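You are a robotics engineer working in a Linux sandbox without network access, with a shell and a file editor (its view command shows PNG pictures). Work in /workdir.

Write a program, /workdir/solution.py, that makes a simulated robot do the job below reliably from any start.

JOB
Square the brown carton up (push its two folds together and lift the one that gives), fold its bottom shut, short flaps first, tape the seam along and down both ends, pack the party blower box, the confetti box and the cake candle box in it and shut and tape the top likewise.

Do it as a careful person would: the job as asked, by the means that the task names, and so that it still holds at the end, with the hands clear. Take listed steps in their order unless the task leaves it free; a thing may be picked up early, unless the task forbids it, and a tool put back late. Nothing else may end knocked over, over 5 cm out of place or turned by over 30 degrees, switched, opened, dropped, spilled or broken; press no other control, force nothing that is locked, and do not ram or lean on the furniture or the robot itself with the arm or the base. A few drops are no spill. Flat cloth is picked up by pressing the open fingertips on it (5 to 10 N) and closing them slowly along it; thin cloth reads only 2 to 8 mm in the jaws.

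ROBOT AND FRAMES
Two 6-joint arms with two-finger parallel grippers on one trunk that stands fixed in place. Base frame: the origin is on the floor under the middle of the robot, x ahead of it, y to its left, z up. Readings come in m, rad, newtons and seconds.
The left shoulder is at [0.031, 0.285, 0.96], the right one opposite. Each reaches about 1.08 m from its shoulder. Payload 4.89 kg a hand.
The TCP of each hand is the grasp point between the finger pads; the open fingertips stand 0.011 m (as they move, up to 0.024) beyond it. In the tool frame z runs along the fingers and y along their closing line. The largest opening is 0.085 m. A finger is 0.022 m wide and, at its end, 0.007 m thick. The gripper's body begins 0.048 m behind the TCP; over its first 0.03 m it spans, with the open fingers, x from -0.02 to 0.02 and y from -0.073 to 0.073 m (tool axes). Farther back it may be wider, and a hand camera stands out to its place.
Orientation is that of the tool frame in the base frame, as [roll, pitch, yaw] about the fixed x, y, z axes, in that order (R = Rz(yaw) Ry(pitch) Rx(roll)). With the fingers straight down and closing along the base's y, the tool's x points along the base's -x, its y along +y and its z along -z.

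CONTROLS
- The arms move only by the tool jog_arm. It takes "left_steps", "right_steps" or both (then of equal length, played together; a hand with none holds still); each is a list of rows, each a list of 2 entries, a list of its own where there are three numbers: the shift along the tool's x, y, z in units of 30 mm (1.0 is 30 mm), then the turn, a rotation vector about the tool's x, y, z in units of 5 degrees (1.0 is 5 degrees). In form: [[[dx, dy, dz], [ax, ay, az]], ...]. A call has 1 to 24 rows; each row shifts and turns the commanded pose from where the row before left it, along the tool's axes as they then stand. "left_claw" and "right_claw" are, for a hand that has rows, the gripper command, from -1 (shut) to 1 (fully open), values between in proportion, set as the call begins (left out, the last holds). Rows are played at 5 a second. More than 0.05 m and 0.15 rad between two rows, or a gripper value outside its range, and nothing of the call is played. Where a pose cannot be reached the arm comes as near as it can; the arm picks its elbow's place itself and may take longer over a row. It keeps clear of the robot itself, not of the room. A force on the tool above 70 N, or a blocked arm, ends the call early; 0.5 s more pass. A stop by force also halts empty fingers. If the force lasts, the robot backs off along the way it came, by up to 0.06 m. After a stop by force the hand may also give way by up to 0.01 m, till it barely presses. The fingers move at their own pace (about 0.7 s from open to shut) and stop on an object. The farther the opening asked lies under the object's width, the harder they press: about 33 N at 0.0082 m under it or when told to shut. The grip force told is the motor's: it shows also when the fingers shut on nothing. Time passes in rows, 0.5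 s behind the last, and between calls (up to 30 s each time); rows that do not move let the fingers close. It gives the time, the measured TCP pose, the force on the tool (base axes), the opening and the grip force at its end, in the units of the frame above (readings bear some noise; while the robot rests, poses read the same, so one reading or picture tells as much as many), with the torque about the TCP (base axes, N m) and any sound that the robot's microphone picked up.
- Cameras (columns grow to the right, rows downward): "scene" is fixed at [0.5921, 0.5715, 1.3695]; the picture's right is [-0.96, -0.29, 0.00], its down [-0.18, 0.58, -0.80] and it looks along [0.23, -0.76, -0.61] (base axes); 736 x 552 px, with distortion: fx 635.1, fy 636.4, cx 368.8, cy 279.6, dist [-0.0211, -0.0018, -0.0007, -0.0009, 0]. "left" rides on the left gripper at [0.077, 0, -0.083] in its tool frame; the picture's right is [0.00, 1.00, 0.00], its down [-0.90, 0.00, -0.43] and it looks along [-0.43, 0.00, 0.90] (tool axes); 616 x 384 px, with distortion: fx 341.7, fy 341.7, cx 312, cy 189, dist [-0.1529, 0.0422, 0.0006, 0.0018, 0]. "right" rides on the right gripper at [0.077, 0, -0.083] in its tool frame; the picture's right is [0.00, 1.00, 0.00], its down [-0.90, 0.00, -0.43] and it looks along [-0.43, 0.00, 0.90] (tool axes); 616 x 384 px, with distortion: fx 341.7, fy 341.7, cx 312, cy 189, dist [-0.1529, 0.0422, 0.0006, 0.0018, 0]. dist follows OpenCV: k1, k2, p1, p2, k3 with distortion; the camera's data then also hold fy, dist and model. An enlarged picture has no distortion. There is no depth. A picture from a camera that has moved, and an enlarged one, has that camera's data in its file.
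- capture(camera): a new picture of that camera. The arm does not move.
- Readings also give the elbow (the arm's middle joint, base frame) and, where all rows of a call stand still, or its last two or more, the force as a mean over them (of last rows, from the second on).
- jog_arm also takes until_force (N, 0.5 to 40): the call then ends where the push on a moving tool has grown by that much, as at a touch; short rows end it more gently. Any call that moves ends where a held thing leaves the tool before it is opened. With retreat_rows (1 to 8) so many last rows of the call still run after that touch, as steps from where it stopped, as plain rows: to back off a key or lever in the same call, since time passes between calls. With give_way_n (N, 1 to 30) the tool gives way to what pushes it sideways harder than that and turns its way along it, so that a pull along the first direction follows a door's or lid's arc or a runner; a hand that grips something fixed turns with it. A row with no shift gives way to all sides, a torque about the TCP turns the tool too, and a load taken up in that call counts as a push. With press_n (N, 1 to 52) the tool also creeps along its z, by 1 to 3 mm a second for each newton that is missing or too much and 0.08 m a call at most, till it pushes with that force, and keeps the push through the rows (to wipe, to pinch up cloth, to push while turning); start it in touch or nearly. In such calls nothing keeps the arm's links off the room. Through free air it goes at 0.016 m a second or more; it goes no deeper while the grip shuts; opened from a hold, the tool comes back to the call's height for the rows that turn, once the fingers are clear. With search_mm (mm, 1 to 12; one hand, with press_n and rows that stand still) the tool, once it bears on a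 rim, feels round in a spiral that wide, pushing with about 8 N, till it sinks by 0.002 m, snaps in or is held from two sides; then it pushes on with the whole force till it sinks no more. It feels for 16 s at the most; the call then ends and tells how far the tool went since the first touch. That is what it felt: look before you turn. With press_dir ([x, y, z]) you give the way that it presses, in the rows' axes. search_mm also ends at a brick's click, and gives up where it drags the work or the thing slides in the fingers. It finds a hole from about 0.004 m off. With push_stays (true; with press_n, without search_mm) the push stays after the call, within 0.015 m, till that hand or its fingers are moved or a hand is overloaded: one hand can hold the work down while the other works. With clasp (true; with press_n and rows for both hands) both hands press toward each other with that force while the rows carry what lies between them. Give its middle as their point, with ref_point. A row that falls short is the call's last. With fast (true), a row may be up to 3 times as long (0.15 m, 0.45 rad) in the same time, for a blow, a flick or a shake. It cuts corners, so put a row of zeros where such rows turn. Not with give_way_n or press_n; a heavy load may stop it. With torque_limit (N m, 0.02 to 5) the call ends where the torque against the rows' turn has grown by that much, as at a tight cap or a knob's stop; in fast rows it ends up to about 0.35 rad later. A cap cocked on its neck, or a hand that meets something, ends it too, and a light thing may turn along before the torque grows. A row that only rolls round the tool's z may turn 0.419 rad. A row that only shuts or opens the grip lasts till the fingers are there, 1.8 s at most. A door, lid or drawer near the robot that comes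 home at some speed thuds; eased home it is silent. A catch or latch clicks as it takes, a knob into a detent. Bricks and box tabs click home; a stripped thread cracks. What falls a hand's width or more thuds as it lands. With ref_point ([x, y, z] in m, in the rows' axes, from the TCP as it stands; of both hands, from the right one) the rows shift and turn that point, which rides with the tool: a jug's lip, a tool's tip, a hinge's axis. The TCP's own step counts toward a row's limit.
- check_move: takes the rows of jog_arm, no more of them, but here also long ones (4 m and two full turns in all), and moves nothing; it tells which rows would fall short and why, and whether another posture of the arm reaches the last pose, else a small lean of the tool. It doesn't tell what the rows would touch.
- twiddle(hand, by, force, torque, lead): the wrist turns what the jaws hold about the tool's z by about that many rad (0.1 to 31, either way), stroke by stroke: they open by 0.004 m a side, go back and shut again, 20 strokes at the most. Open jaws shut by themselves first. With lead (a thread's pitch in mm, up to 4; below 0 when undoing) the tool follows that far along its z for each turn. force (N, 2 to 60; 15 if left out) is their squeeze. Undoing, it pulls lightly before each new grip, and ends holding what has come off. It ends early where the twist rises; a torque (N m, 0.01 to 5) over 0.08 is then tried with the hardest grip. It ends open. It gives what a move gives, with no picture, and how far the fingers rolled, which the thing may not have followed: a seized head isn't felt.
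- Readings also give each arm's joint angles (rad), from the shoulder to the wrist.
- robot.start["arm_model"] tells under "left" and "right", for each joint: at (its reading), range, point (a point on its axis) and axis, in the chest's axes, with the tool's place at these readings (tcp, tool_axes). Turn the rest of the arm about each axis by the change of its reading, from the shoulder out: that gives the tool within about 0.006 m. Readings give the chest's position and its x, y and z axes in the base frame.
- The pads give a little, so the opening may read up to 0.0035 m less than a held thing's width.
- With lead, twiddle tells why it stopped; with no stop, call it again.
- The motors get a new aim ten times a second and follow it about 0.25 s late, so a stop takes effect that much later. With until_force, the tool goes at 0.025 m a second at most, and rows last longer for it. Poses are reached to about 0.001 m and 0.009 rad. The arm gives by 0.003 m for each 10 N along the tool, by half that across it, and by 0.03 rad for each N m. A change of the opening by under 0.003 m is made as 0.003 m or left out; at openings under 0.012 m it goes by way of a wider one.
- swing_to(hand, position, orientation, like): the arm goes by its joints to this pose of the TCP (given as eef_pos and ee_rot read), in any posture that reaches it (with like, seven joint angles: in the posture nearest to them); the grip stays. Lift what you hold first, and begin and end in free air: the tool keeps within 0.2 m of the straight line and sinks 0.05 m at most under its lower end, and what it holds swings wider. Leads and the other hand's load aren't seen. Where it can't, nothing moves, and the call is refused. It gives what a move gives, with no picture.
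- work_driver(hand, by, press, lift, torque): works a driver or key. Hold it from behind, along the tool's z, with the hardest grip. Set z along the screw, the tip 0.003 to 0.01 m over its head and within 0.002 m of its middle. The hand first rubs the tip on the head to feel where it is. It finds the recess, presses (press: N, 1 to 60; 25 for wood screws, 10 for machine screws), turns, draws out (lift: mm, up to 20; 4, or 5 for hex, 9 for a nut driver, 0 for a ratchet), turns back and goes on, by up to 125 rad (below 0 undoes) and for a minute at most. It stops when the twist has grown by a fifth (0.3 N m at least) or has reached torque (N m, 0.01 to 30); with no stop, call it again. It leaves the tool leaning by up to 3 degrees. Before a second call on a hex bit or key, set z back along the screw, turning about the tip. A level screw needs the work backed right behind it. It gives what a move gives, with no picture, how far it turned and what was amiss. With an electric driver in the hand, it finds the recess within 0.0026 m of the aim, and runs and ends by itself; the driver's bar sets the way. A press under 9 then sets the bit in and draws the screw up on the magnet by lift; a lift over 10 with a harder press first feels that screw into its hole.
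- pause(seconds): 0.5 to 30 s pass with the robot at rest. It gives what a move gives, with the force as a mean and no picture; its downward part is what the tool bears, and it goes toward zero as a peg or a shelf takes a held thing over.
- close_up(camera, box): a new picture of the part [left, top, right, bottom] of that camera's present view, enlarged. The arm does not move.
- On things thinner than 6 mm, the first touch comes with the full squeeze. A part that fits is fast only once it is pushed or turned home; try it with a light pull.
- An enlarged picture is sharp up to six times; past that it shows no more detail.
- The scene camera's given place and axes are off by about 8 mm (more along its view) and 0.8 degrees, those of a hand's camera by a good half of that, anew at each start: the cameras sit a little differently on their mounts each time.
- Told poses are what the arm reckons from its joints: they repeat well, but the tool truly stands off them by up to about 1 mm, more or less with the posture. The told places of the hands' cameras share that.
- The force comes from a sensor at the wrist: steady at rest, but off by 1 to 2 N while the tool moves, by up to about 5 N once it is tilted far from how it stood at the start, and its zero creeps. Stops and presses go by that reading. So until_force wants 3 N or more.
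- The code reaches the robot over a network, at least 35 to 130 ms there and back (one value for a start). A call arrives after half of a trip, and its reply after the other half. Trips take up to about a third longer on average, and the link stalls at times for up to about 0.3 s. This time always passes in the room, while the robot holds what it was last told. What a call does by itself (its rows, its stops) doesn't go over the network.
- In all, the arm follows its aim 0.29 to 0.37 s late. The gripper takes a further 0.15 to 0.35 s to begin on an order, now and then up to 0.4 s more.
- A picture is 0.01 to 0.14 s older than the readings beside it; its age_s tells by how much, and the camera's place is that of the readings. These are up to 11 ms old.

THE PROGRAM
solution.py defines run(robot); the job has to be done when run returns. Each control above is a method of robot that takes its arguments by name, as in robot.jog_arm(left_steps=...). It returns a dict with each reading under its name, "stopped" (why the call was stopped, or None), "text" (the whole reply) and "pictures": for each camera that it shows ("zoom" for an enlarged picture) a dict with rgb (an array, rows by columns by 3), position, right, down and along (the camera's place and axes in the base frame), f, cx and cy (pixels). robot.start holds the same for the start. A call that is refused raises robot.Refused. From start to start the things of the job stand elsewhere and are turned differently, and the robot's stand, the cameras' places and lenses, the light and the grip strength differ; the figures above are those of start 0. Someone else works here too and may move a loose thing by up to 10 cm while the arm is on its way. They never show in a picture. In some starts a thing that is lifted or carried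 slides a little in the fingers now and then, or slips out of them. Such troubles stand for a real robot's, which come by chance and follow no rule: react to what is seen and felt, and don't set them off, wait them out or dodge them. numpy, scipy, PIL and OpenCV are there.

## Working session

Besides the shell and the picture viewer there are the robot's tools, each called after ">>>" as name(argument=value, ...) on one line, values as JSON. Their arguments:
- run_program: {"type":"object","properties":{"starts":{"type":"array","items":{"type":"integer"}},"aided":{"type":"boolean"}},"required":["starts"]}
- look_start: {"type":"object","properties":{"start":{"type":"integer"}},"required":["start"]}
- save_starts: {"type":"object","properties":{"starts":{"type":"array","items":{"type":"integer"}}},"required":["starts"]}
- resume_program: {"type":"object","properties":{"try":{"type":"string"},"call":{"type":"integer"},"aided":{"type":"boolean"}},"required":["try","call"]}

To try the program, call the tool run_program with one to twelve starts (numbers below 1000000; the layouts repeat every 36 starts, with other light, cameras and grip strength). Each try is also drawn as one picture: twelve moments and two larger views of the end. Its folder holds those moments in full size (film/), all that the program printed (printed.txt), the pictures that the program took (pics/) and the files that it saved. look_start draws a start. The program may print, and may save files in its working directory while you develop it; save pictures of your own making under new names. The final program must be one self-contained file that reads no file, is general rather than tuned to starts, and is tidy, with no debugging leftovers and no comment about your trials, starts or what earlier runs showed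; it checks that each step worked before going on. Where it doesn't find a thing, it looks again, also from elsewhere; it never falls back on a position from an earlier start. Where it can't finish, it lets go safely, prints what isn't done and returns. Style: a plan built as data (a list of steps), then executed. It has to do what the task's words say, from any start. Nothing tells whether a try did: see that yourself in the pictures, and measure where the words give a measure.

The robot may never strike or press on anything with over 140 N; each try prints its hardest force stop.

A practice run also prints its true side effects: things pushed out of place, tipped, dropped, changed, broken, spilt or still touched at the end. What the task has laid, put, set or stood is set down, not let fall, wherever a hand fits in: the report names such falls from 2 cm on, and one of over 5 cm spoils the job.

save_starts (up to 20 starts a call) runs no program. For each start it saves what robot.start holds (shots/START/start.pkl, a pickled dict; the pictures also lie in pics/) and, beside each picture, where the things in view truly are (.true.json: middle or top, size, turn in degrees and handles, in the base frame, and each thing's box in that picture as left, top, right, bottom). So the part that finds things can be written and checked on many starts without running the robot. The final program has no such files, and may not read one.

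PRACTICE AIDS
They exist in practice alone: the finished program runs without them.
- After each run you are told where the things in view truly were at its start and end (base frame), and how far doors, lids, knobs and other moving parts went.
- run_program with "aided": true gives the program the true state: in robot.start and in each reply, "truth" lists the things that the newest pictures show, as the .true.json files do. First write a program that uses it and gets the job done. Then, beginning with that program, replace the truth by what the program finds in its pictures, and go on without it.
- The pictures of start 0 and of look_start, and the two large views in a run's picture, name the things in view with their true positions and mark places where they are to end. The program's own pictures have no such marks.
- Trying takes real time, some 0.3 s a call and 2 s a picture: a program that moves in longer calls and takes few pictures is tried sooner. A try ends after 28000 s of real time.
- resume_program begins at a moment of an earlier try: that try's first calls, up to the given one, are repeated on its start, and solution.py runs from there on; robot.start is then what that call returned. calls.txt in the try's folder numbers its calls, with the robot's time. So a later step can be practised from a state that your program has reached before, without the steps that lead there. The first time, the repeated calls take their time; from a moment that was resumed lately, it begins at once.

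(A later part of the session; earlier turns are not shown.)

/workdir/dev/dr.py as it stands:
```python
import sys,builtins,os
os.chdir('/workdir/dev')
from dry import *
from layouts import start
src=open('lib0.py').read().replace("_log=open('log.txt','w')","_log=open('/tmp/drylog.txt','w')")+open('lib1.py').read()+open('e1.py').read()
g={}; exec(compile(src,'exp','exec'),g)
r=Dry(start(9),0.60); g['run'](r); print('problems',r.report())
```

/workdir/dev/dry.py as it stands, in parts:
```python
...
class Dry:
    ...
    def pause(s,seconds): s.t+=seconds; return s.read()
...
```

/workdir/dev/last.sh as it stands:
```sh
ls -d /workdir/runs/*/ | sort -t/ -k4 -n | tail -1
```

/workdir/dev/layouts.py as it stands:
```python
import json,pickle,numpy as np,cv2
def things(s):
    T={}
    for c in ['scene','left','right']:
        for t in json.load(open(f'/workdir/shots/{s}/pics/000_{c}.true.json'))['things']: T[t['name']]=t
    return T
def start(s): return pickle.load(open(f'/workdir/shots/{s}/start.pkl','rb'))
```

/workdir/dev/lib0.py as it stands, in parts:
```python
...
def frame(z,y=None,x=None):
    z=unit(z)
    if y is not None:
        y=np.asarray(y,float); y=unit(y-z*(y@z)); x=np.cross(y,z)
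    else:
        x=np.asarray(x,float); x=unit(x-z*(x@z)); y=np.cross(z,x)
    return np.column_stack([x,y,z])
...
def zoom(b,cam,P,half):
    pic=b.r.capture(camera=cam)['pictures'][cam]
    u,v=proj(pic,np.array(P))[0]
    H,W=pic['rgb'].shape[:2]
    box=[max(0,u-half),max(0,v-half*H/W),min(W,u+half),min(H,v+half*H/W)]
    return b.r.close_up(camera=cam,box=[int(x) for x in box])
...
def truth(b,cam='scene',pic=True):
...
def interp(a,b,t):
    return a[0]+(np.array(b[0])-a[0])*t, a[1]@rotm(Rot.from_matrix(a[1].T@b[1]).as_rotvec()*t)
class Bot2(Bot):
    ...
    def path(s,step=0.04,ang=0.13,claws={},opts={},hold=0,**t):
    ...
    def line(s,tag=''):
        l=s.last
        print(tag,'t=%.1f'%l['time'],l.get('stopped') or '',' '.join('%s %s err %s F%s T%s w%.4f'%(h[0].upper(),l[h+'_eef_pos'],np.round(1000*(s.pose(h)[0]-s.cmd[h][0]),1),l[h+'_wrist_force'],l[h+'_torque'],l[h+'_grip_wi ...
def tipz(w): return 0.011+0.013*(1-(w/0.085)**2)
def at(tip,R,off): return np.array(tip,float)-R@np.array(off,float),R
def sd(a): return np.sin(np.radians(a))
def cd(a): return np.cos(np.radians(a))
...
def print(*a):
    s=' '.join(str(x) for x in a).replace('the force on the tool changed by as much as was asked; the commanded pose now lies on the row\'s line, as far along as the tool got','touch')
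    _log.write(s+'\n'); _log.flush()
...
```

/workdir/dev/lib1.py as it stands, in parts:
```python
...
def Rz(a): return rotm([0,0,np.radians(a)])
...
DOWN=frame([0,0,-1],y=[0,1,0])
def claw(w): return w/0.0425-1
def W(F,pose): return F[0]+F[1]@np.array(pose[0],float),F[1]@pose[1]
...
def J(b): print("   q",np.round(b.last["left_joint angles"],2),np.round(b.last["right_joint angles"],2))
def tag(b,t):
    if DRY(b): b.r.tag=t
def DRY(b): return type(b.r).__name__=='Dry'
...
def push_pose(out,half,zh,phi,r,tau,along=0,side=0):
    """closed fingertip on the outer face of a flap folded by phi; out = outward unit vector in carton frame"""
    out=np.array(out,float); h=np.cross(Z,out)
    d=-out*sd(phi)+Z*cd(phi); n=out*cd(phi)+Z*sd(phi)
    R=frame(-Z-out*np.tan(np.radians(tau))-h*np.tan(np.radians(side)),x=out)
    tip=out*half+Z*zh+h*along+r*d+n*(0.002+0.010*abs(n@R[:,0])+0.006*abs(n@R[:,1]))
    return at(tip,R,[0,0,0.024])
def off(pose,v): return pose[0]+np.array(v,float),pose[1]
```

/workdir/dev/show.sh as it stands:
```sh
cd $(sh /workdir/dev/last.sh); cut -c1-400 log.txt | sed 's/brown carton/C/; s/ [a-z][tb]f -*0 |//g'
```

View /workdir/v/f.png

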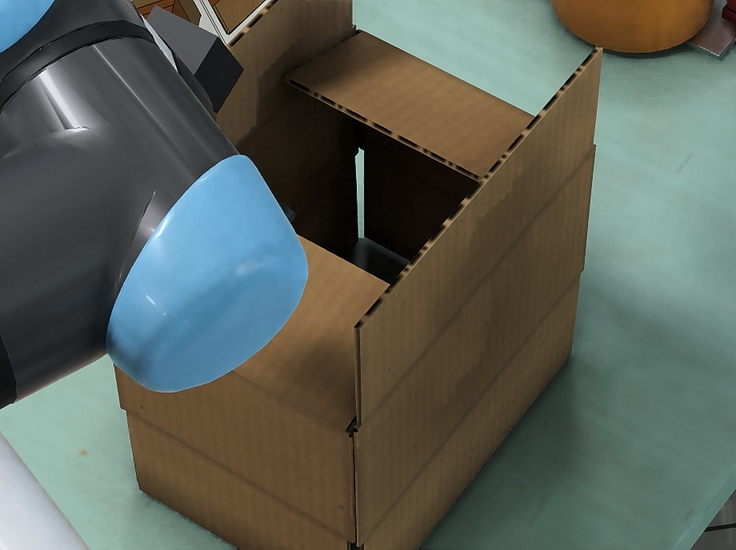

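```bash
cd /workdir/dev; cat >> lib1.py <<'E'
def seq(L): return {h:[x[h] for x in L] for h in L[0]}
def TR(b,*a):
    if not DRY(b): return truth(b,*a)
def walls(T): print([(n[13:],t['centre']) for n,t in T.items() if 'wall' in n or n=='brown carton'])
E
cat > e1.py <<'E'
def run(robot):
    b=Bot2(robot)
    F0=(np.array([0.775,-0.195,0.74]),Rz(1.5)); F=(np.array([0.76,-0.21,0.74]),Rz(60))
    tag(b,'turn')
    g=(np.array([0.0765,0,0.235]),frame([0,0,-1],x=[0,-1,0]))
    b.path(left=([0.6,0.15,1.05],DOWN),right=W(F0,off(g,[0,0,0.06])),claws=dict(right=claw(0.05)))
    b.path(right=W(F0,g)); b.path(right=b.cmd['right'],claws=dict(right=-1),hold=4)
    b.path(right=[W(interp(F0,F,k),off(g,[0,0,0.002])) for k in np.linspace(0,1,12)]+[W(F,g)],ang=0.08)
    b.path(right=b.cmd['right'],claws=dict(right=claw(0.05)),hold=4); b.path(right=W(F,off(g,[0,0,0.06]))); T=TR(b)
    if T: walls(T)
    tag(b,'long')
    def S(phi,v=(0,0,0),r=0.05): return dict(left=W(F,off(push_pose([1,0,0],0.0765,0.177,phi,r,25,0,30),v)),right=W(F,off(push_pose([-1,0,0],0.0765,0.177,phi,r,25),np.array(v)*[-1,1,1])))
    b.path(right=S(0,(0.02,0,0.08))['right'],claws=dict(right=-1))
    b.path(left=S(0,(0.02,0,0.05))['left'],claws=dict(left=-1)); b.line()
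    b.path(**S(0,(0.02,0,0))); b.line()
    a=0
    for top in(15,30,60,90):
        b.path(**seq([S(p) for p in np.arange(a,top+1,5)]),hold=2); b.line('fold %d'%top); TR(b); a=top
    b.path(**S(90,(0,0,-0.003)),hold=3); b.line('more'); TR(b)
    b.path(**seq([S(p) for p in (75,60,45,30)]+[S(30,(0.04,0,0.06))])); T=TR(b)
    if T: walls(T)
    tag(b,'hold')
    b.path(right=([0.65,-0.5,1.1],DOWN))
    def H(z,w,t=0.07): return W(F,at([0,t,0.177+z+0.002+0.007],frame([0,-sd(40),-cd(40)],x=[0,-1,0]),[0,0,tipz(w)]))
    b.path(left=[off(H(0.12,0.075),[0,0,0])],claws=dict(left=claw(0.075))); b.line(); J(b)
    b.path(left=H(0.03,0.075),step=0.01); b.line('hold1'); TR(b)
    b.path(left=H(0.0,0.05),step=0.005,claws=dict(left=claw(0.05)),hold=2); b.line('hold2'); TR(b)
    b.path(left=H(-0.005,0.05),step=0.005,hold=2); b.line('hold3'); TR(b)
    if not DRY(b): zoom(b,'scene',F[0]+[0,0,0.15],110); robot.capture(camera='left')
E
python3 dr.py; grep ' q ' /tmp/drylog.txt; cat lib0.py lib1.py e1.py > ../solution.py
```

```text
 hold : lik -0.006, llim 0.000
problems 1
   q [ 0.61  0.64  0.    1.26  2.59  1.63 -3.05] [-0.36  0.21  0.    1.44  1.66  1.57 -0.36]
```

```bash
cd /workdir/dev; sed -i 's/frame(\[0,-sd(40),-cd(40)\],x=\[0,-1,0\])/frame([0,-sd(40),-cd(40)],x=[0,1,0])/' e1.py; python3 dr.py;  cat lib0.py lib1.py e1.py > ../solution.py
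```

```text
problems 0
```

>>> resume_program(try="023_start9", call=72, aided=true)

```text
start 9: the program ran to its end; ended at 202 s after 33 calls; force stops 4, the hardest at 98 N; side effects: party carton back bottom is still touched; picture: runs/024_start9/film.png
truly, at the start (base frame, m): brown carton middle [0.78, -0.185, 0.742], turned -90.0 degrees; party blower box middle [0.714, 0.096, 0.768], turned -5.0 degrees; brown carton inside top [0.735, -0.185, 0.818], turned -90.0 degrees; confetti box middle [0.719, 0.191, 0.767], turned -1.0 degrees; cake candle box middle [0.709, 0.001, 0.763], turned -5.0 degrees; brown carton back bottom flap middle [0.691, -0.335, 0.751], turned to 0.0 degrees (shut 90.0, open 0.0); brown carton back wall middle [0.78, -0.335, 0.751], turned to 178.0 degrees (shut 90.0, open 0.0); order board middle [0.714, 0.096, 0.745], turned -3.0 degrees; red tape gun middle [0.791, -0.58, 0.769], turned 0.0 degrees; brown carton back top flap middle [0.869, -0.335, 0.751], turned to 0.0 degrees (shut 90.0, open 0.0); brown carton front bottom flap middle [0.691, -0.185, 0.742], turned to 0.0 degrees (shut 90.0, open 0.0); brown carton left bottom flap middle [0.695, -0.15, 0.748], turned to 0.0 degrees (shut 90.0, open 0.0); brown carton left wall middle [0.78, -0.15, 0.748], turned to 2.0 degrees (shut 90.0, open 0.0); brown carton front top flap middle [0.869, -0.185, 0.742], turned to 0.0 degrees (shut 90.0, open 0.0); brown carton left top flap middle [0.865, -0.15, 0.748], turned to 0.0 degrees (shut 90.0, open 0.0)
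truly, at the end (base frame, m): brown carton middle [0.712, -0.32, 0.868], turned -8.0 degrees; party blower box middle [0.714, 0.096, 0.768], turned -5.0 degrees; confetti box middle [0.719, 0.191, 0.767], turned -1.0 degrees; cake candle box middle [0.709, 0.001, 0.763], turned -5.0 degrees; brown carton back bottom flap middle [0.738, -0.169, 0.957], turned to 1.2 degrees (shut 90.0, open 0.0); brown carton left bottom flap middle [0.65, -0.235, 0.924], turned to 73.8 degrees (shut 90.0, open 0.0); brown carton back wall middle [0.74, -0.169, 0.868], turned to 92.3 degrees (shut 90.0, open 0.0); brown carton left wall middle [0.615, -0.228, 0.866], turned to 87.7 degrees (shut 90.0, open 0.0); brown carton right bottom flap middle [0.8, -0.254, 0.929], turned to 70.2 degrees (shut 90.0, open 0.0); brown carton front bottom flap middle [0.711, -0.319, 0.957], turned to 1.2 degrees (shut 90.0, open 0.0); brown carton back top flap middle [0.741, -0.17, 0.779], turned to 0.9 degrees (shut 90.0, open 0.0); brown carton right wall middle [0.836, -0.26, 0.869], turned to 87.7 degrees (shut 90.0, open 0.0); brown carton left top flap middle [0.617, -0.228, 0.781], turned to 0.9 degrees (shut 90.0, open 0.0); brown carton front top flap middle [0.713, -0.32, 0.779], turned to -0.0 degrees (shut 90.0, open 0.0); brown carton right top flap middle [0.837, -0.261, 0.784], turned to 0.8 degrees (shut 90.0, open 0.0); order board middle [0.714, 0.096, 0.745], turned -3.0 degrees
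truly, parts that move: brown carton back bottom flap turns from 90 (shut) to 0 (open) degrees: 0 at the start, -0.2 to 8.9 on the way, 1.2 at the end; brown carton back wall turns from 90 (shut) to 0 (open) degrees: 178 at the start, 85.2 to 178 on the way, 92.3 at the end; brown carton back top flap turns from 90 (shut) to 0 (open) degrees: 0 at the start, 0 to 2.1 on the way, 0.9 at the end; brown carton front bottom flap turns from 90 (shut) to 0 (open) degrees: 0 at the start, 0 to 9.3 on the way, 1.2 at the end; brown carton left bottom flap turns from 90 (shut) to 0 (open) degrees: 0 at the start, -1.4 to 138.4 on the way, 73.8 at the end; brown carton left wall turns from 90 (shut) to 0 (open) degrees: 2 at the start, 2 to 94.8 on the way, 87.7 at the end; brown carton front top flap turns from 90 (shut) to 0 (open) degrees: 0 at the start, -1.4 to 1.4 on the way, -0 at the end; brown carton left top flap turns from 90 (shut) to 0 (open) degrees: 0 at the start, 0 to 0.9 on the way, 0.9 at the end
```

```bash
cd /workdir; sh dev/show.sh; tail -3 $(sh dev/last.sh)/calls.txt; cp $(ls $(sh dev/last.sh)/pics/*zoom.png | tail -1) v/f.png
```

```text
  T: C [0.716, -0.273, 0.866] yaw -30.0 tilt 90 | bw 93 | ftf 1 | lbf 74 | ltf 1 | lw 87 | rbf 70 | rtf 1 | rw 87
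[('', [0.716, -0.273, 0.866]), ('back wall', [0.799, -0.143, 0.866]), ('right wall', [0.854, -0.264, 0.866]), ('left wall', [0.661, -0.152, 0.866])]
 t=179.3  L [0.8088, -0.1033, 1.0366] err [0.1 0.  0.3] F[-0.7, -0.5, 0.0] T[0.06, -0.05, 0.05] w0.0000 R [0.7012, -0.312, 1.0689] err [ 0.1 -0.1  0.1] F[0.7, 0.1, 0.6] T[-0.04, 0.18, 0.07] w0.0000
 t=180.4  L [0.8086, -0.1036, 0.9854] err [-0.1 -0.3 -0.9] F[-0.7, -0.6, 0.7] T[0.14, -0.04, 0.07] w0.0000 R [0.7009, -0.3115, 0.9887] err [-0.2  0.4 -0.1] F[0.7, -0.3, 0.3] T[0.02, 0.17, 0.09] w0.0000
fold 15 t=182.3  L [0.7962, -0.1258, 0.9871] err [ 4.3  6.7 -0.3] F[7.6, 15.2, 0.0] T[0.31, -0.18, 0.15] w0.0000 R [0.7171, -0.287, 0.9894] err [-1.4 -5.1 -0.1] F[-8.0, -15.4, 0.1] T[-0.3, 0.23, 0.01] w0.0000
  T: bbf 8 | C [0.718, -0.273, 0.868] yaw -32.0 tilt 90 | bw 90 | fbf 9 | ftf 1 | lbf 74 | ltf 1 | lw 90 | rbf 70 | rtf 1 | rw 90
fold 30 t=184.4  L [0.7966, -0.1249, 0.9864] err [11.7 19.7  1.9] F[22.6, 42.3, 0.7] T[0.73, -0.42, 0.4] w0.0000 R [0.7199, -0.2848, 0.9882] err [ -5.9 -15.6   2.3] F[-25.0, -42.1, 6.8] T[-0.75, 0.46, 0.02] w0.0000
  T: bbf 8 | C [0.72, -0.272, 0.866] yaw -32.0 tilt 90 | btf 1 | bw 90 | fbf 9 | lbf 74 | ltf 1 | lw 90 | rbf 71 | rtf 1 | rw 90
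fold 60 t=185.9 stopped in row 5 (right hand): the force on the tool passed its limit at 82 N (the readings are from after the stop); the commanded pose is now the measured one L [0.7977, -0.1232, 0.9867] err [0. 0. 0.] F[0.3, 3.7, 1.6] T[0.14, -0.09, 0.07] w0.0000 R [0.7215, -0.2845, 0.9886] err [0. 0. 0.] F[-3.1, -5.0, 4.0] T[-0.02, 0.15, 0.07] w0.0000
  T: bbf 8 | C [0.722, -0.271, 0.866] yaw -32.0 tilt 90 | btf 2 | bw 90 | fbf 9 | ftf -1 | lbf 74 | ltf 1 | lw 90 | rbf 71 | rtf 1 | rw 90
fold 90 t=187.2 stopped in row 3 (right hand): the force on the tool passed its limit at 98 N (the readings are from after the stop); the commanded pose is now the measured one L [0.8002, -0.1206, 0.987] err [0. 0. 0.] F[-0.5, 3.8, 2.9] T[0.22, -0.13, 0.12] w0.0000 R [0.7248, -0.2816, 0.9882] err [0. 0. 0.] F[-2.0, -5.6, 3.3] T[-0.03, 0.21, 0.09] w0.0000
  T: bbf 8 | C [0.726, -0.267, 0.866] yaw -31.0 tilt 90 | btf 2 | bw 90 | fbf 9 | ftf -1 | lbf 74 | ltf 1 | lw 90 | rbf 71 | rtf 1 | rw 90
more t=188.4 stopped in row 3 (right hand): the force on the tool passed its limit at 97 N (the readings are from after the stop); the commanded pose is now the measured one L [0.8038, -0.1173, 0.9866] err [0. 0. 0.] F[1.2, 5.2, 3.3] T[0.21, -0.08, 0.07] w0.0000 R [0.7283, -0.281, 0.9843] err [0. 0. 0.] F[-3.0, -6.6, 1.1] T[-0.11, 0.18, 0.03] w0.0000
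  T: bbf 9 | C [0.728, -0.268, 0.874] yaw -32.0 tilt 93 | btf 1 | bw 90 | fbf 8 | lbf 74 | ltf 1 | lw 90 | rbf 72 | rtf 1 | rw 90
  T: bbf 9 | C [0.732, -0.265, 0.866] yaw -31.0 tilt 90 | btf 1 | bw 90 | fbf 8 | ftf -1 | lbf 74 | ltf 1 | lw 90 | rbf 72 | rtf 1 | rw 90
[('', [0.732, -0.265, 0.866]), ('back wall', [0.811, -0.134, 0.866]), ('left wall', [0.676, -0.141, 0.866]), ('right wall', [0.867, -0.257, 0.866])]
 t=195.4  L [0.6911, -0.1716, 1.0545] err [-0.6 -1.1 -2.1] F[-0.8, -2.1, -1.3] T[0.2, -0.19, 0.18] w0.0747 R [0.6507, -0.4994, 1.0981] err [ 0.7  0.6 -1.9] F[0.5, 0.0, -0.1] T[0.0, 0.07, 0.0] w0.0000
   q [0.61 0.64 0.   1.25 2.58 1.63 0.07] [-0.36  0.21  0.    1.45  1.66  1.57 -0.36]
hold1 t=198.0  L [0.6909, -0.1717, 0.9651] err [-0.8 -1.2 -1.5] F[-1.2, -2.4, -0.3] T[0.26, -0.17, 0.23] w0.0747 R [0.6505, -0.4994, 1.0983] err [ 0.5  0.6 -1.7] F[0.5, -0.2, 0.1] T[0.03, 0.07, 0.0] w0.0000
  T: bbf 2 | C [0.713, -0.321, 0.866] yaw -8.0 tilt 90 | bw 92 | fbf 1 | lbf 74 | ltf 1 | lw 88 | rbf 70 | rtf 1 | rw 88
hold2 t=200.4  L [0.6874, -0.17, 0.9618] err [-1.1 -1.3 20.9] F[1.2, -3.1, 36.0] T[0.78, 1.25, 0.21] w0.0500 R [0.6497, -0.4992, 1.0988] err [-0.3  0.8 -1.2] F[0.5, -0.1, 0.0] T[0.02, 0.08, 0.0] w0.0000
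  T: bbf 1 | C [0.712, -0.32, 0.868] yaw -8.0 tilt 90 | bw 92 | fbf 1 | lbf 74 | ltf 1 | lw 88 | rbf 70 | rtf 1 | rw 88
hold3 t=201.8  L [0.6869, -0.1695, 0.9612] err [-1.6 -0.8 25.3] F[1.9, -3.4, 44.9] T[0.91, 1.63, 0.21] w0.0500 R [0.6495, -0.4992, 1.0989] err [-0.5  0.8 -1.1] F[0.6, 0.0, 0.1] T[0.0, 0.09, 0.0] w0.0000
  T: bbf 1 | C [0.712, -0.32, 0.868] yaw -8.0 tilt 90 | btf 1 | bw 92 | fbf 1 | lbf 74 | ltf 1 | lw 88 | rbf 70 | rtf 1 | rw 88
103 202.0 s capture
104 202.1 s close_up
105 202.2 s capture
```

View /workdir/v/f.png

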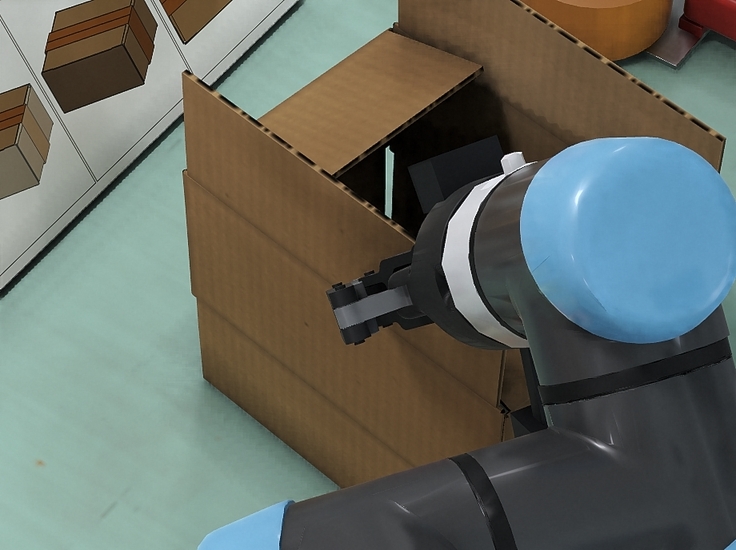

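```bash
cd /workdir/dev; cp e1.py old_long.py; cat > e1.py <<'E'
def run(robot):
    b=Bot2(robot)
    F=(np.array([0.775,-0.1945,0.74]),Rz(1.5))
    def S(phi,v=(0,0,0),r=0.06):
        tau=np.clip(165-phi,5,25)
        return dict(left=W(F,off(push_pose([0,1,0],0.112,0.173,phi,r,tau),v)),right=W(F,off(push_pose([0,-1,0],0.112,0.173,phi,r,tau),np.array(v)*[1,-1,1])))
    b.path(**S(60))
    for top,dw in((135,0),(135,0),(135,30),(150,0),(162,0),(172,0)):
        b.path(**seq([S(p) for p in list(np.arange(65,top,8))+[top]]),hold=2); b.line('fold %d'%top); truth(b)
        if dw: robot.pause(seconds=dw)
        b.path(**seq([S(p) for p in np.arange(top,59,-12)]),hold=2); truth(b)
    b.last=robot.pause(seconds=20); truth(b)
E
cat lib0.py lib1.py e1.py > ../solution.py
```

```text
(no output)
```

>>> resume_program(try="023_start9", call=72, aided=true)

```text
start 9: the program ran to its end; ended at 248 s after 28 calls; force stops 0; side effects: none; picture: runs/025_start9/film.png
truly, at the start (base frame, m): brown carton middle [0.78, -0.185, 0.742], turned -90.0 degrees; party blower box middle [0.714, 0.096, 0.768], turned -5.0 degrees; brown carton inside top [0.735, -0.185, 0.818], turned -90.0 degrees; confetti box middle [0.719, 0.191, 0.767], turned -1.0 degrees; cake candle box middle [0.709, 0.001, 0.763], turned -5.0 degrees; brown carton back bottom flap middle [0.691, -0.335, 0.751], turned to 0.0 degrees (shut 90.0, open 0.0); brown carton back wall middle [0.78, -0.335, 0.751], turned to 178.0 degrees (shut 90.0, open 0.0); order board middle [0.714, 0.096, 0.745], turned -3.0 degrees; red tape gun middle [0.791, -0.58, 0.769], turned 0.0 degrees; brown carton back top flap middle [0.869, -0.335, 0.751], turned to 0.0 degrees (shut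 90.0, open 0.0); brown carton front bottom flap middle [0.691, -0.185, 0.742], turned to 0.0 degrees (shut 90.0, open 0.0); brown carton left bottom flap middle [0.695, -0.15, 0.748], turned to 0.0 degrees (shut 90.0, open 0.0); brown carton left wall middle [0.78, -0.15, 0.748], turned to 2.0 degrees (shut 90.0, open 0.0); brown carton front top flap middle [0.869, -0.185, 0.742], turned to 0.0 degrees (shut 90.0, open 0.0); brown carton left top flap middle [0.865, -0.15, 0.748], turned to 0.0 degrees (shut 90.0, open 0.0)
truly, at the end (base frame, m): brown carton middle [0.698, -0.195, 0.866], turned -88.0 degrees; party blower box middle [0.714, 0.096, 0.768], turned -5.0 degrees; brown carton inside top [0.774, -0.193, 0.911], turned -88.0 degrees; confetti box middle [0.719, 0.191, 0.767], turned -1.0 degrees; cake candle box middle [0.709, 0.001, 0.763], turned -5.0 degrees; brown carton left bottom flap middle [0.771, -0.121, 0.908], turned to 98.6 degrees (shut 90.0, open 0.0); brown carton right bottom flap middle [0.778, -0.269, 0.908], turned to 98.6 degrees (shut 90.0, open 0.0); brown carton back bottom flap middle [0.851, -0.194, 0.955], turned to 0.3 degrees (shut 90.0, open 0.0); brown carton front bottom flap middle [0.698, -0.195, 0.955], turned to 0.0 degrees (shut 90.0, open 0.0); brown carton left wall middle [0.771, -0.083, 0.866], turned to 88.5 degrees (shut 90.0, open 0.0); brown carton right wall middle [0.778, -0.306, 0.866], turned to 88.5 degrees (shut 90.0, open 0.0); brown carton back wall middle [0.851, -0.194, 0.866], turned to 91.5 degrees (shut 90.0, open 0.0); brown carton left top flap middle [0.771, -0.083, 0.782], turned to 0.9 degrees (shut 90.0, open 0.0); brown carton right top flap middle [0.778, -0.306, 0.782], turned to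 0.8 degrees (shut 90.0, open 0.0); brown carton front top flap middle [0.698, -0.195, 0.778], turned to 0.9 degrees (shut 90.0, open 0.0); brown carton back top flap middle [0.851, -0.194, 0.778], turned to 0.9 degrees (shut 90.0, open 0.0)
truly, parts that move: brown carton back bottom flap turns from 90 (shut) to 0 (open) degrees: 0 at the start, 0 to 0.3 on the way, 0.3 at the end; brown carton back wall turns from 90 (shut) to 0 (open) degrees: 178 at the start, 90.8 to 178 on the way, 91.5 at the end; brown carton back top flap turns from 90 (shut) to 0 (open) degrees: 0 at the start, 0 to 0.9 on the way, 0.9 at the end; brown carton front bottom flap turns from 90 (shut) to 0 (open) degrees: 0 at the start, 0 to 0 on the way, 0 at the end; brown carton left bottom flap turns from 90 (shut) to 0 (open) degrees: 0 at the start, 0 to 171.5 on the way, 98.6 at the end; brown carton left wall turns from 90 (shut) to 0 (open) degrees: 2 at the start, 2 to 89.2 on the way, 88.5 at the end; brown carton front top flap turns from 90 (shut) to 0 (open) degrees: 0 at the start, 0 to 1.3 on the way, 0.9 at the end; brown carton left top flap turns from 90 (shut) to 0 (open) degrees: 0 at the start, 0 to 0.9 on the way, 0.9 at the end
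```

```bash
cd /workdir; sh dev/show.sh; tail -3 $(sh dev/last.sh)/calls.txt
```

```text
fold 135 t=159.7  L [0.7725, -0.1233, 0.9007] err [-0.6 -0.4  0.3] F[-0.6, -0.7, 2.6] T[-0.06, 0.0, 0.02] w0.0000 R [0.7761, -0.2653, 0.9016] err [-0.8  0.8  1.2] F[1.2, 1.2, 3.3] T[-0.02, 0.18, 0.12] w0.0000
  T: C [0.698, -0.195, 0.866] yaw -89.0 tilt 90 | bw 91 | ftf 1 | lbf 135 | ltf 1 | lw 89 | rbf 134 | rtf 1 | rw 89
  T: C [0.698, -0.195, 0.866] yaw -89.0 tilt 90 | bw 91 | ftf 1 | lbf 77 | ltf 1 | lw 89 | rbf 75 | rtf 1 | rw 89
fold 135 t=165.6  L [0.7727, -0.1234, 0.9009] err [-0.4 -0.5  0.5] F[-0.2, 0.0, 2.6] T[-0.11, -0.01, 0.02] w0.0000 R [0.7764, -0.2654, 0.9005] err [-0.5  0.7  0.1] F[0.8, 1.5, 2.7] T[0.0, 0.09, 0.08] w0.0000
  T: C [0.698, -0.195, 0.866] yaw -88.0 tilt 90 | bw 91 | ftf 1 | lbf 135 | ltf 1 | lw 89 | rbf 135 | rtf 1 | rw 89
  T: C [0.698, -0.195, 0.866] yaw -88.0 tilt 90 | bw 91 | ftf 1 | lbf 78 | ltf 1 | lw 89 | rbf 78 | rtf 1 | rw 89
fold 135 t=171.5  L [0.7728, -0.1232, 0.9014] err [-0.3 -0.3  1. ] F[-1.0, -0.8, 2.0] T[-0.1, 0.06, -0.01] w0.0000 R [0.7763, -0.2659, 0.9009] err [-0.6  0.2  0.5] F[1.6, 1.4, 2.9] T[-0.02, 0.17, 0.12] w0.0000
  T: C [0.698, -0.195, 0.866] yaw -88.0 tilt 90 | bw 91 | ftf 1 | lbf 135 | ltf 1 | lw 89 | rbf 135 | rtf 1 | rw 89
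  T: C [0.698, -0.195, 0.866] yaw -88.0 tilt 90 | bw 91 | ftf 1 | lbf 80 | ltf 1 | lw 89 | rbf 82 | rtf 1 | rw 89
fold 150 t=208.3  L [0.7726, -0.1167, 0.8904] err [-0.4 -0.3  0.3] F[0.7, -2.2, 0.4] T[-0.05, 0.07, -0.02] w0.0000 R [0.7763, -0.272, 0.8905] err [-0.7  0.6  0.4] F[0.8, 2.9, 1.0] T[-0.05, 0.12, 0.06] w0.0000
  T: C [0.697, -0.195, 0.866] yaw -88.0 tilt 90 | btf 1 | bw 91 | ftf 1 | lbf 150 | ltf 1 | lw 89 | rbf 150 | rtf 1 | rw 89
  T: C [0.698, -0.195, 0.866] yaw -88.0 tilt 90 | btf 1 | bw 91 | ftf 1 | lbf 86 | ltf 1 | lw 89 | rbf 86 | rtf 1 | rw 89
fold 162 t=215.6  L [0.7727, -0.11, 0.8843] err [-0.1  0.1  0.8] F[0.0, -1.8, 1.5] T[0.01, 0.02, 0.01] w0.0000 R [0.7765, -0.2777, 0.8841] err [-0.7  1.2  0.6] F[0.2, 2.4, 0.6] T[0.0, 0.04, 0.01] w0.0000
  T: C [0.698, -0.195, 0.866] yaw -88.0 tilt 90 | btf 1 | bw 92 | ftf 1 | lbf 162 | ltf 1 | lw 88 | rbf 162 | rtf 1 | rw 88
  T: C [0.698, -0.195, 0.866] yaw -88.0 tilt 90 | btf 1 | bw 92 | ftf 1 | lbf 92 | ltf 1 | lw 88 | rbf 93 | rtf 1 | rw 88
fold 172 t=223.5  L [0.7722, -0.102, 0.8798] err [-0.3 -1.3  0.6] F[0.5, -5.1, 1.2] T[0.09, 0.03, -0.04] w0.0000 R [0.7767, -0.2863, 0.8803] err [-0.8  2.   1.1] F[0.1, 4.8, 1.8] T[-0.08, 0.02, -0.01] w0.0000
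  T: C [0.698, -0.195, 0.866] yaw -88.0 tilt 90 | btf 1 | bw 92 | ftf 1 | lbf 172 | ltf 1 | lw 88 | rbf 171 | rtf 1 | rw 88
  T: C [0.698, -0.195, 0.866] yaw -88.0 tilt 90 | btf 1 | bw 92 | ftf 1 | lbf 99 | ltf 1 | lw 88 | rbf 99 | rtf 1 | rw 88
  T: C [0.698, -0.195, 0.866] yaw -88.0 tilt 90 | btf 1 | bw 92 | ftf 1 | lbf 99 | ltf 1 | lw 88 | rbf 99 | rtf 1 | rw 88
98 227.2 s capture
99 247.8 s pause
100 247.9 s capture
```

```bash
cd /workdir; ls dev runs; cat dev/lib0.py
```

```text
dev:
dr.py
dry.py
e1.py
last.sh
lay2.py
layouts.py
lib0.py
lib1.py
mont.py
old_long.py
old_stand.py
show.sh
vis.py
zm.sh

runs:
003_start9
004_start9
005_start9
006_start9
007_start9
008_start9
009_start9
010_start9
011_start9
012_start9
013_start9
014_start9
015_start9
016_start9
017_start9
018_start9
019_start9
020_start9
021_start9
022_start9
023_start9
024_start9
025_start9
import numpy as np, cv2, time
from scipy.spatial.transform import Rotation as Rot
np.set_printoptions(precision=4, suppress=True, linewidth=200)
def unit(v):
    v=np.asarray(v,float); return v/np.linalg.norm(v)
def frame(z,y=None,x=None):
    z=unit(z)
    if y is not None:
        y=np.asarray(y,float); y=unit(y-z*(y@z)); x=np.cross(y,z)
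    else:
        x=np.asarray(x,float); x=unit(x-z*(x@z)); y=np.cross(z,x)
    return np.column_stack([x,y,z])
class Bot:
    def __init__(s,robot):
        s.r=robot; s.last=robot.start
    def pose(s,h):
        return np.array(s.last[h+'_eef_pos']),Rot.from_euler('xyz',s.last[h+'_ee_rot']).as_matrix()
    def show(s,tag=''):
        l=s.last
        print(tag,'t=%.1f'%l['time'],l.get('stopped'))
        for h in('left','right'):
            print('   ',h,l[h+'_eef_pos'],l[h+'_ee_rot'],'F',l[h+'_wrist_force'],'T',l[h+'_torque'],'w',l[h+'_grip_width'],l[h+'_gripper_force'])
    def goto(s,step=0.04,ang=0.13,claws={},opts={},**t):
        n=1;P={}
        for h,(p,R) in t.items():
            p0,R0=s.pose(h)
            rv=Rot.from_matrix(R0.T@R).as_rotvec()
            n=max(n,int(np.ceil(np.linalg.norm(p-p0)/step)),int(np.ceil(np.linalg.norm(rv)/ang)))
            P[h]=(p0,R0,np.array(p)-p0,rv)
        rows={}
        for h,(p0,R0,d,rv) in P.items():
            rows[h]=[[((R0@Rot.from_rotvec(rv*i/n).as_matrix()).T@d/n/0.03).tolist(),(np.degrees(rv)/n/5).tolist()] for i in range(n)]
        for k in range(0,n,24):
            a={h+'_steps':rows[h][k:k+24] for h in rows}
            a.update({h+'_claw':c for h,c in claws.items()})
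            s.last=s.r.jog_arm(**a,**opts)
            if s.last['stopped']: break
        return s.last
def proj(pic,P):
    P=np.atleast_2d(P)-pic['position']
    x=P@pic['right']/(P@pic['along']); y=P@pic['down']/(P@pic['along'])
    if pic.get('dist') is not None:
        k1,k2,p1,p2,k3=pic['dist']; r=x*x+y*y; g=1+k1*r+k2*r*r+k3*r**3
        x,y=x*g+2*p1*x*y+p2*(r+2*x*x), y*g+p1*(r+2*y*y)+2*p2*x*y
    return np.column_stack([pic['cx']+pic['f']*x,pic['cy']+pic.get('fy',pic['f'])*y])
def zoom(b,cam,P,half):
    pic=b.r.capture(camera=cam)['pictures'][cam]
    u,v=proj(pic,np.array(P))[0]
    H,W=pic['rgb'].shape[:2]
    box=[max(0,u-half),max(0,v-half*H/W),min(W,u+half),min(H,v+half*H/W)]
    return b.r.close_up(camera=cam,box=[int(x) for x in box])
def lookat(P,eye,up):
    # tool pose whose camera sits at eye and looks at P; picture right = up
    a=unit(np.array(P)-eye); r=unit(np.array(up)-a*(np.array(up)@a)); d=np.cross(a,r)
    Ct=np.column_stack([[0,1,0],[-0.903,0,-0.43],[-0.43,0,0.903]])
    R=Rot.from_matrix(np.column_stack([r,d,a])@Ct.T).as_matrix()
    return np.array(eye)-R@np.array([0.077,0,-0.083]),R
def rotm(v): return Rot.from_rotvec(v).as_matrix()
class Arm:
    def __init__(s,start,h):
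        m=start['arm_model'][h]; c=np.array(start['chest position'])
        k=[0,1,3,4,5,6]
        s.at=np.array(m['at'])[k]; s.rng=np.array(m['range'])[k]
        s.pt=np.array(m['point'])[k]+c; s.ax=np.array([unit(m['axis'][i]) for i in k])
        s.tcp=np.array(m['tcp'])+c; s.R=Rot.from_matrix(np.array(m['tool_axes']).T).as_matrix()
    def fk(s,q):
        R=np.eye(3); t=np.zeros(3); pts=[];axs=[]
        for i in range(6):
            pts.append(R@s.pt[i]+t); axs.append(R@s.ax[i])
            Ri=cv2.Rodrigues(s.ax[i]*(q[i]-s.at[i]))[0]
            t=t+R@(s.pt[i]-Ri@s.pt[i]); R=R@Ri
        return R@s.tcp+t,R@s.R,np.array(pts),np.array(axs)
    def ik(s,p,R,q,it=40):
        q=np.array(q,float)
        for _ in range(it):
            p0,R0,pts,axs=s.fk(q)
            e=np.r_[p-p0,0.3*cv2.Rodrigues(R@R0.T)[0].ravel()]
            if np.linalg.norm(e)<2e-4: return q,True
            J=np.vstack([np.cross(axs,p0-pts).T,0.3*axs.T])
            d=J.T@np.linalg.solve(J@J.T+1e-4*np.eye(6),e)
            q=np.clip(q+d*min(1,0.4/np.abs(d).max()),s.rng[:,0],s.rng[:,1])
        return q,False
def truth(b,cam='scene',pic=True):
    if pic: r=b.r.capture(camera=cam)
    else: r=b.last
    T={t['name']:t for t in r.get('truth',[])}
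    out=[]
    for n,t in T.items():
        if n=='brown carton' or n=='red tape gun': out.append('%s %s yaw %s tilt %s'%(n,t['centre'],t['yaw'],t['tilt']))
        elif 'now' in t: out.append('%s %.0f'%(''.join(w[0] for w in n.split()[2:]),t['now']))
    print('  T:',' | '.join(sorted(out)))
    return T
def interp(a,b,t):
    return a[0]+(np.array(b[0])-a[0])*t, a[1]@rotm(Rot.from_matrix(a[1].T@b[1]).as_rotvec()*t)
class Bot2(Bot):
    def __init__(s,robot):
        super().__init__(robot); s.cmd={h:s.pose(h) for h in('left','right')}
    def path(s,step=0.04,ang=0.13,claws={},opts={},hold=0,**t):
        # t: hand -> list of poses (equal length)
        t={h:(v if isinstance(v,list) else [v]) for h,v in t.items()}
        seq={h:[s.cmd[h]] for h in t}
        for k in range(len(next(iter(t.values())))):
            n=1
            for h in t:
                a=seq[h][-1];g=t[h][k]
                n=max(n,int(np.ceil(np.linalg.norm(np.array(g[0])-a[0])/step-1e-6)),int(np.ceil(Rot.from_matrix(a[1].T@g[1]).magnitude()/ang-1e-6)))
            for h in t:
                a=seq[h][-1]
                seq[h]+=[interp(a,t[h][k],(i+1)/n) for i in range(n)]
        for h in t: seq[h]+=[seq[h][-1]]*hold
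        rows={h:[[(a[1].T@(g[0]-a[0])/0.03).tolist(),(np.degrees(Rot.from_matrix(a[1].T@g[1]).as_rotvec())/5).tolist()] for a,g in zip(q,q[1:])] for h,q in seq.items()}
        N=len(next(iter(rows.values())))
        for k in range(0,N,24):
            a={h+'_steps':rows[h][k:k+24] for h in rows}
            a.update({h+'_claw':c for h,c in claws.items()})
            s.last=s.r.jog_arm(**a,**opts)
            for h in t: s.cmd[h]=seq[h][min(k+24,N)]
            if 'short' in s.last['text'] and not s.last['stopped']:
                print('SHORT',s.last['text'][:400]); s.last['stopped']='short'
            if s.last['stopped'] or 'press_n' in opts:
                for h in (s.cmd if s.last['stopped'] else t): s.cmd[h]=s.pose(h)
                if s.last['stopped']: break
        return s.last
    def line(s,tag=''):
        l=s.last
        print(tag,'t=%.1f'%l['time'],l.get('stopped') or '',' '.join('%s %s err %s F%s T%s w%.4f'%(h[0].upper(),l[h+'_eef_pos'],np.round(1000*(s.pose(h)[0]-s.cmd[h][0]),1),l[h+'_wrist_force'],l[h+'_torque'],l[h+'_grip_width']) for h in('left','right')))
def tipz(w): return 0.011+0.013*(1-(w/0.085)**2)
def at(tip,R,off): return np.array(tip,float)-R@np.array(off,float),R
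def sd(a): return np.sin(np.radians(a))
def cd(a): return np.cos(np.radians(a))
import builtins
_log=open('log.txt','w')
def print(*a):
    s=' '.join(str(x) for x in a).replace('the force on the tool changed by as much as was asked; the commanded pose now lies on the row\'s line, as far along as the tool got','touch')
    _log.write(s+'\n'); _log.flush()
GRIP=np.array([-0.1875,0.033,0.0]); GT=np.diag([1.,-1,-1])
def gun_tool(c,G): return np.array(c,float)+G@GRIP, G@GT
def gunR(lean,Z=(-1,0,0)):
    # handle upright, leaning forward (along travel) by lean degrees
    Z=unit(Z); X=np.array([0,0,-1.]); G=np.column_stack([X,np.cross(Z,X),Z])
    return G@rotm([0,0,np.radians(lean)])
PHI=45
GRIP=np.array([-0.195,0.033,0.0]); GT=rotm([0,-np.radians(PHI),0])@np.diag([1.,-1,-1])
```

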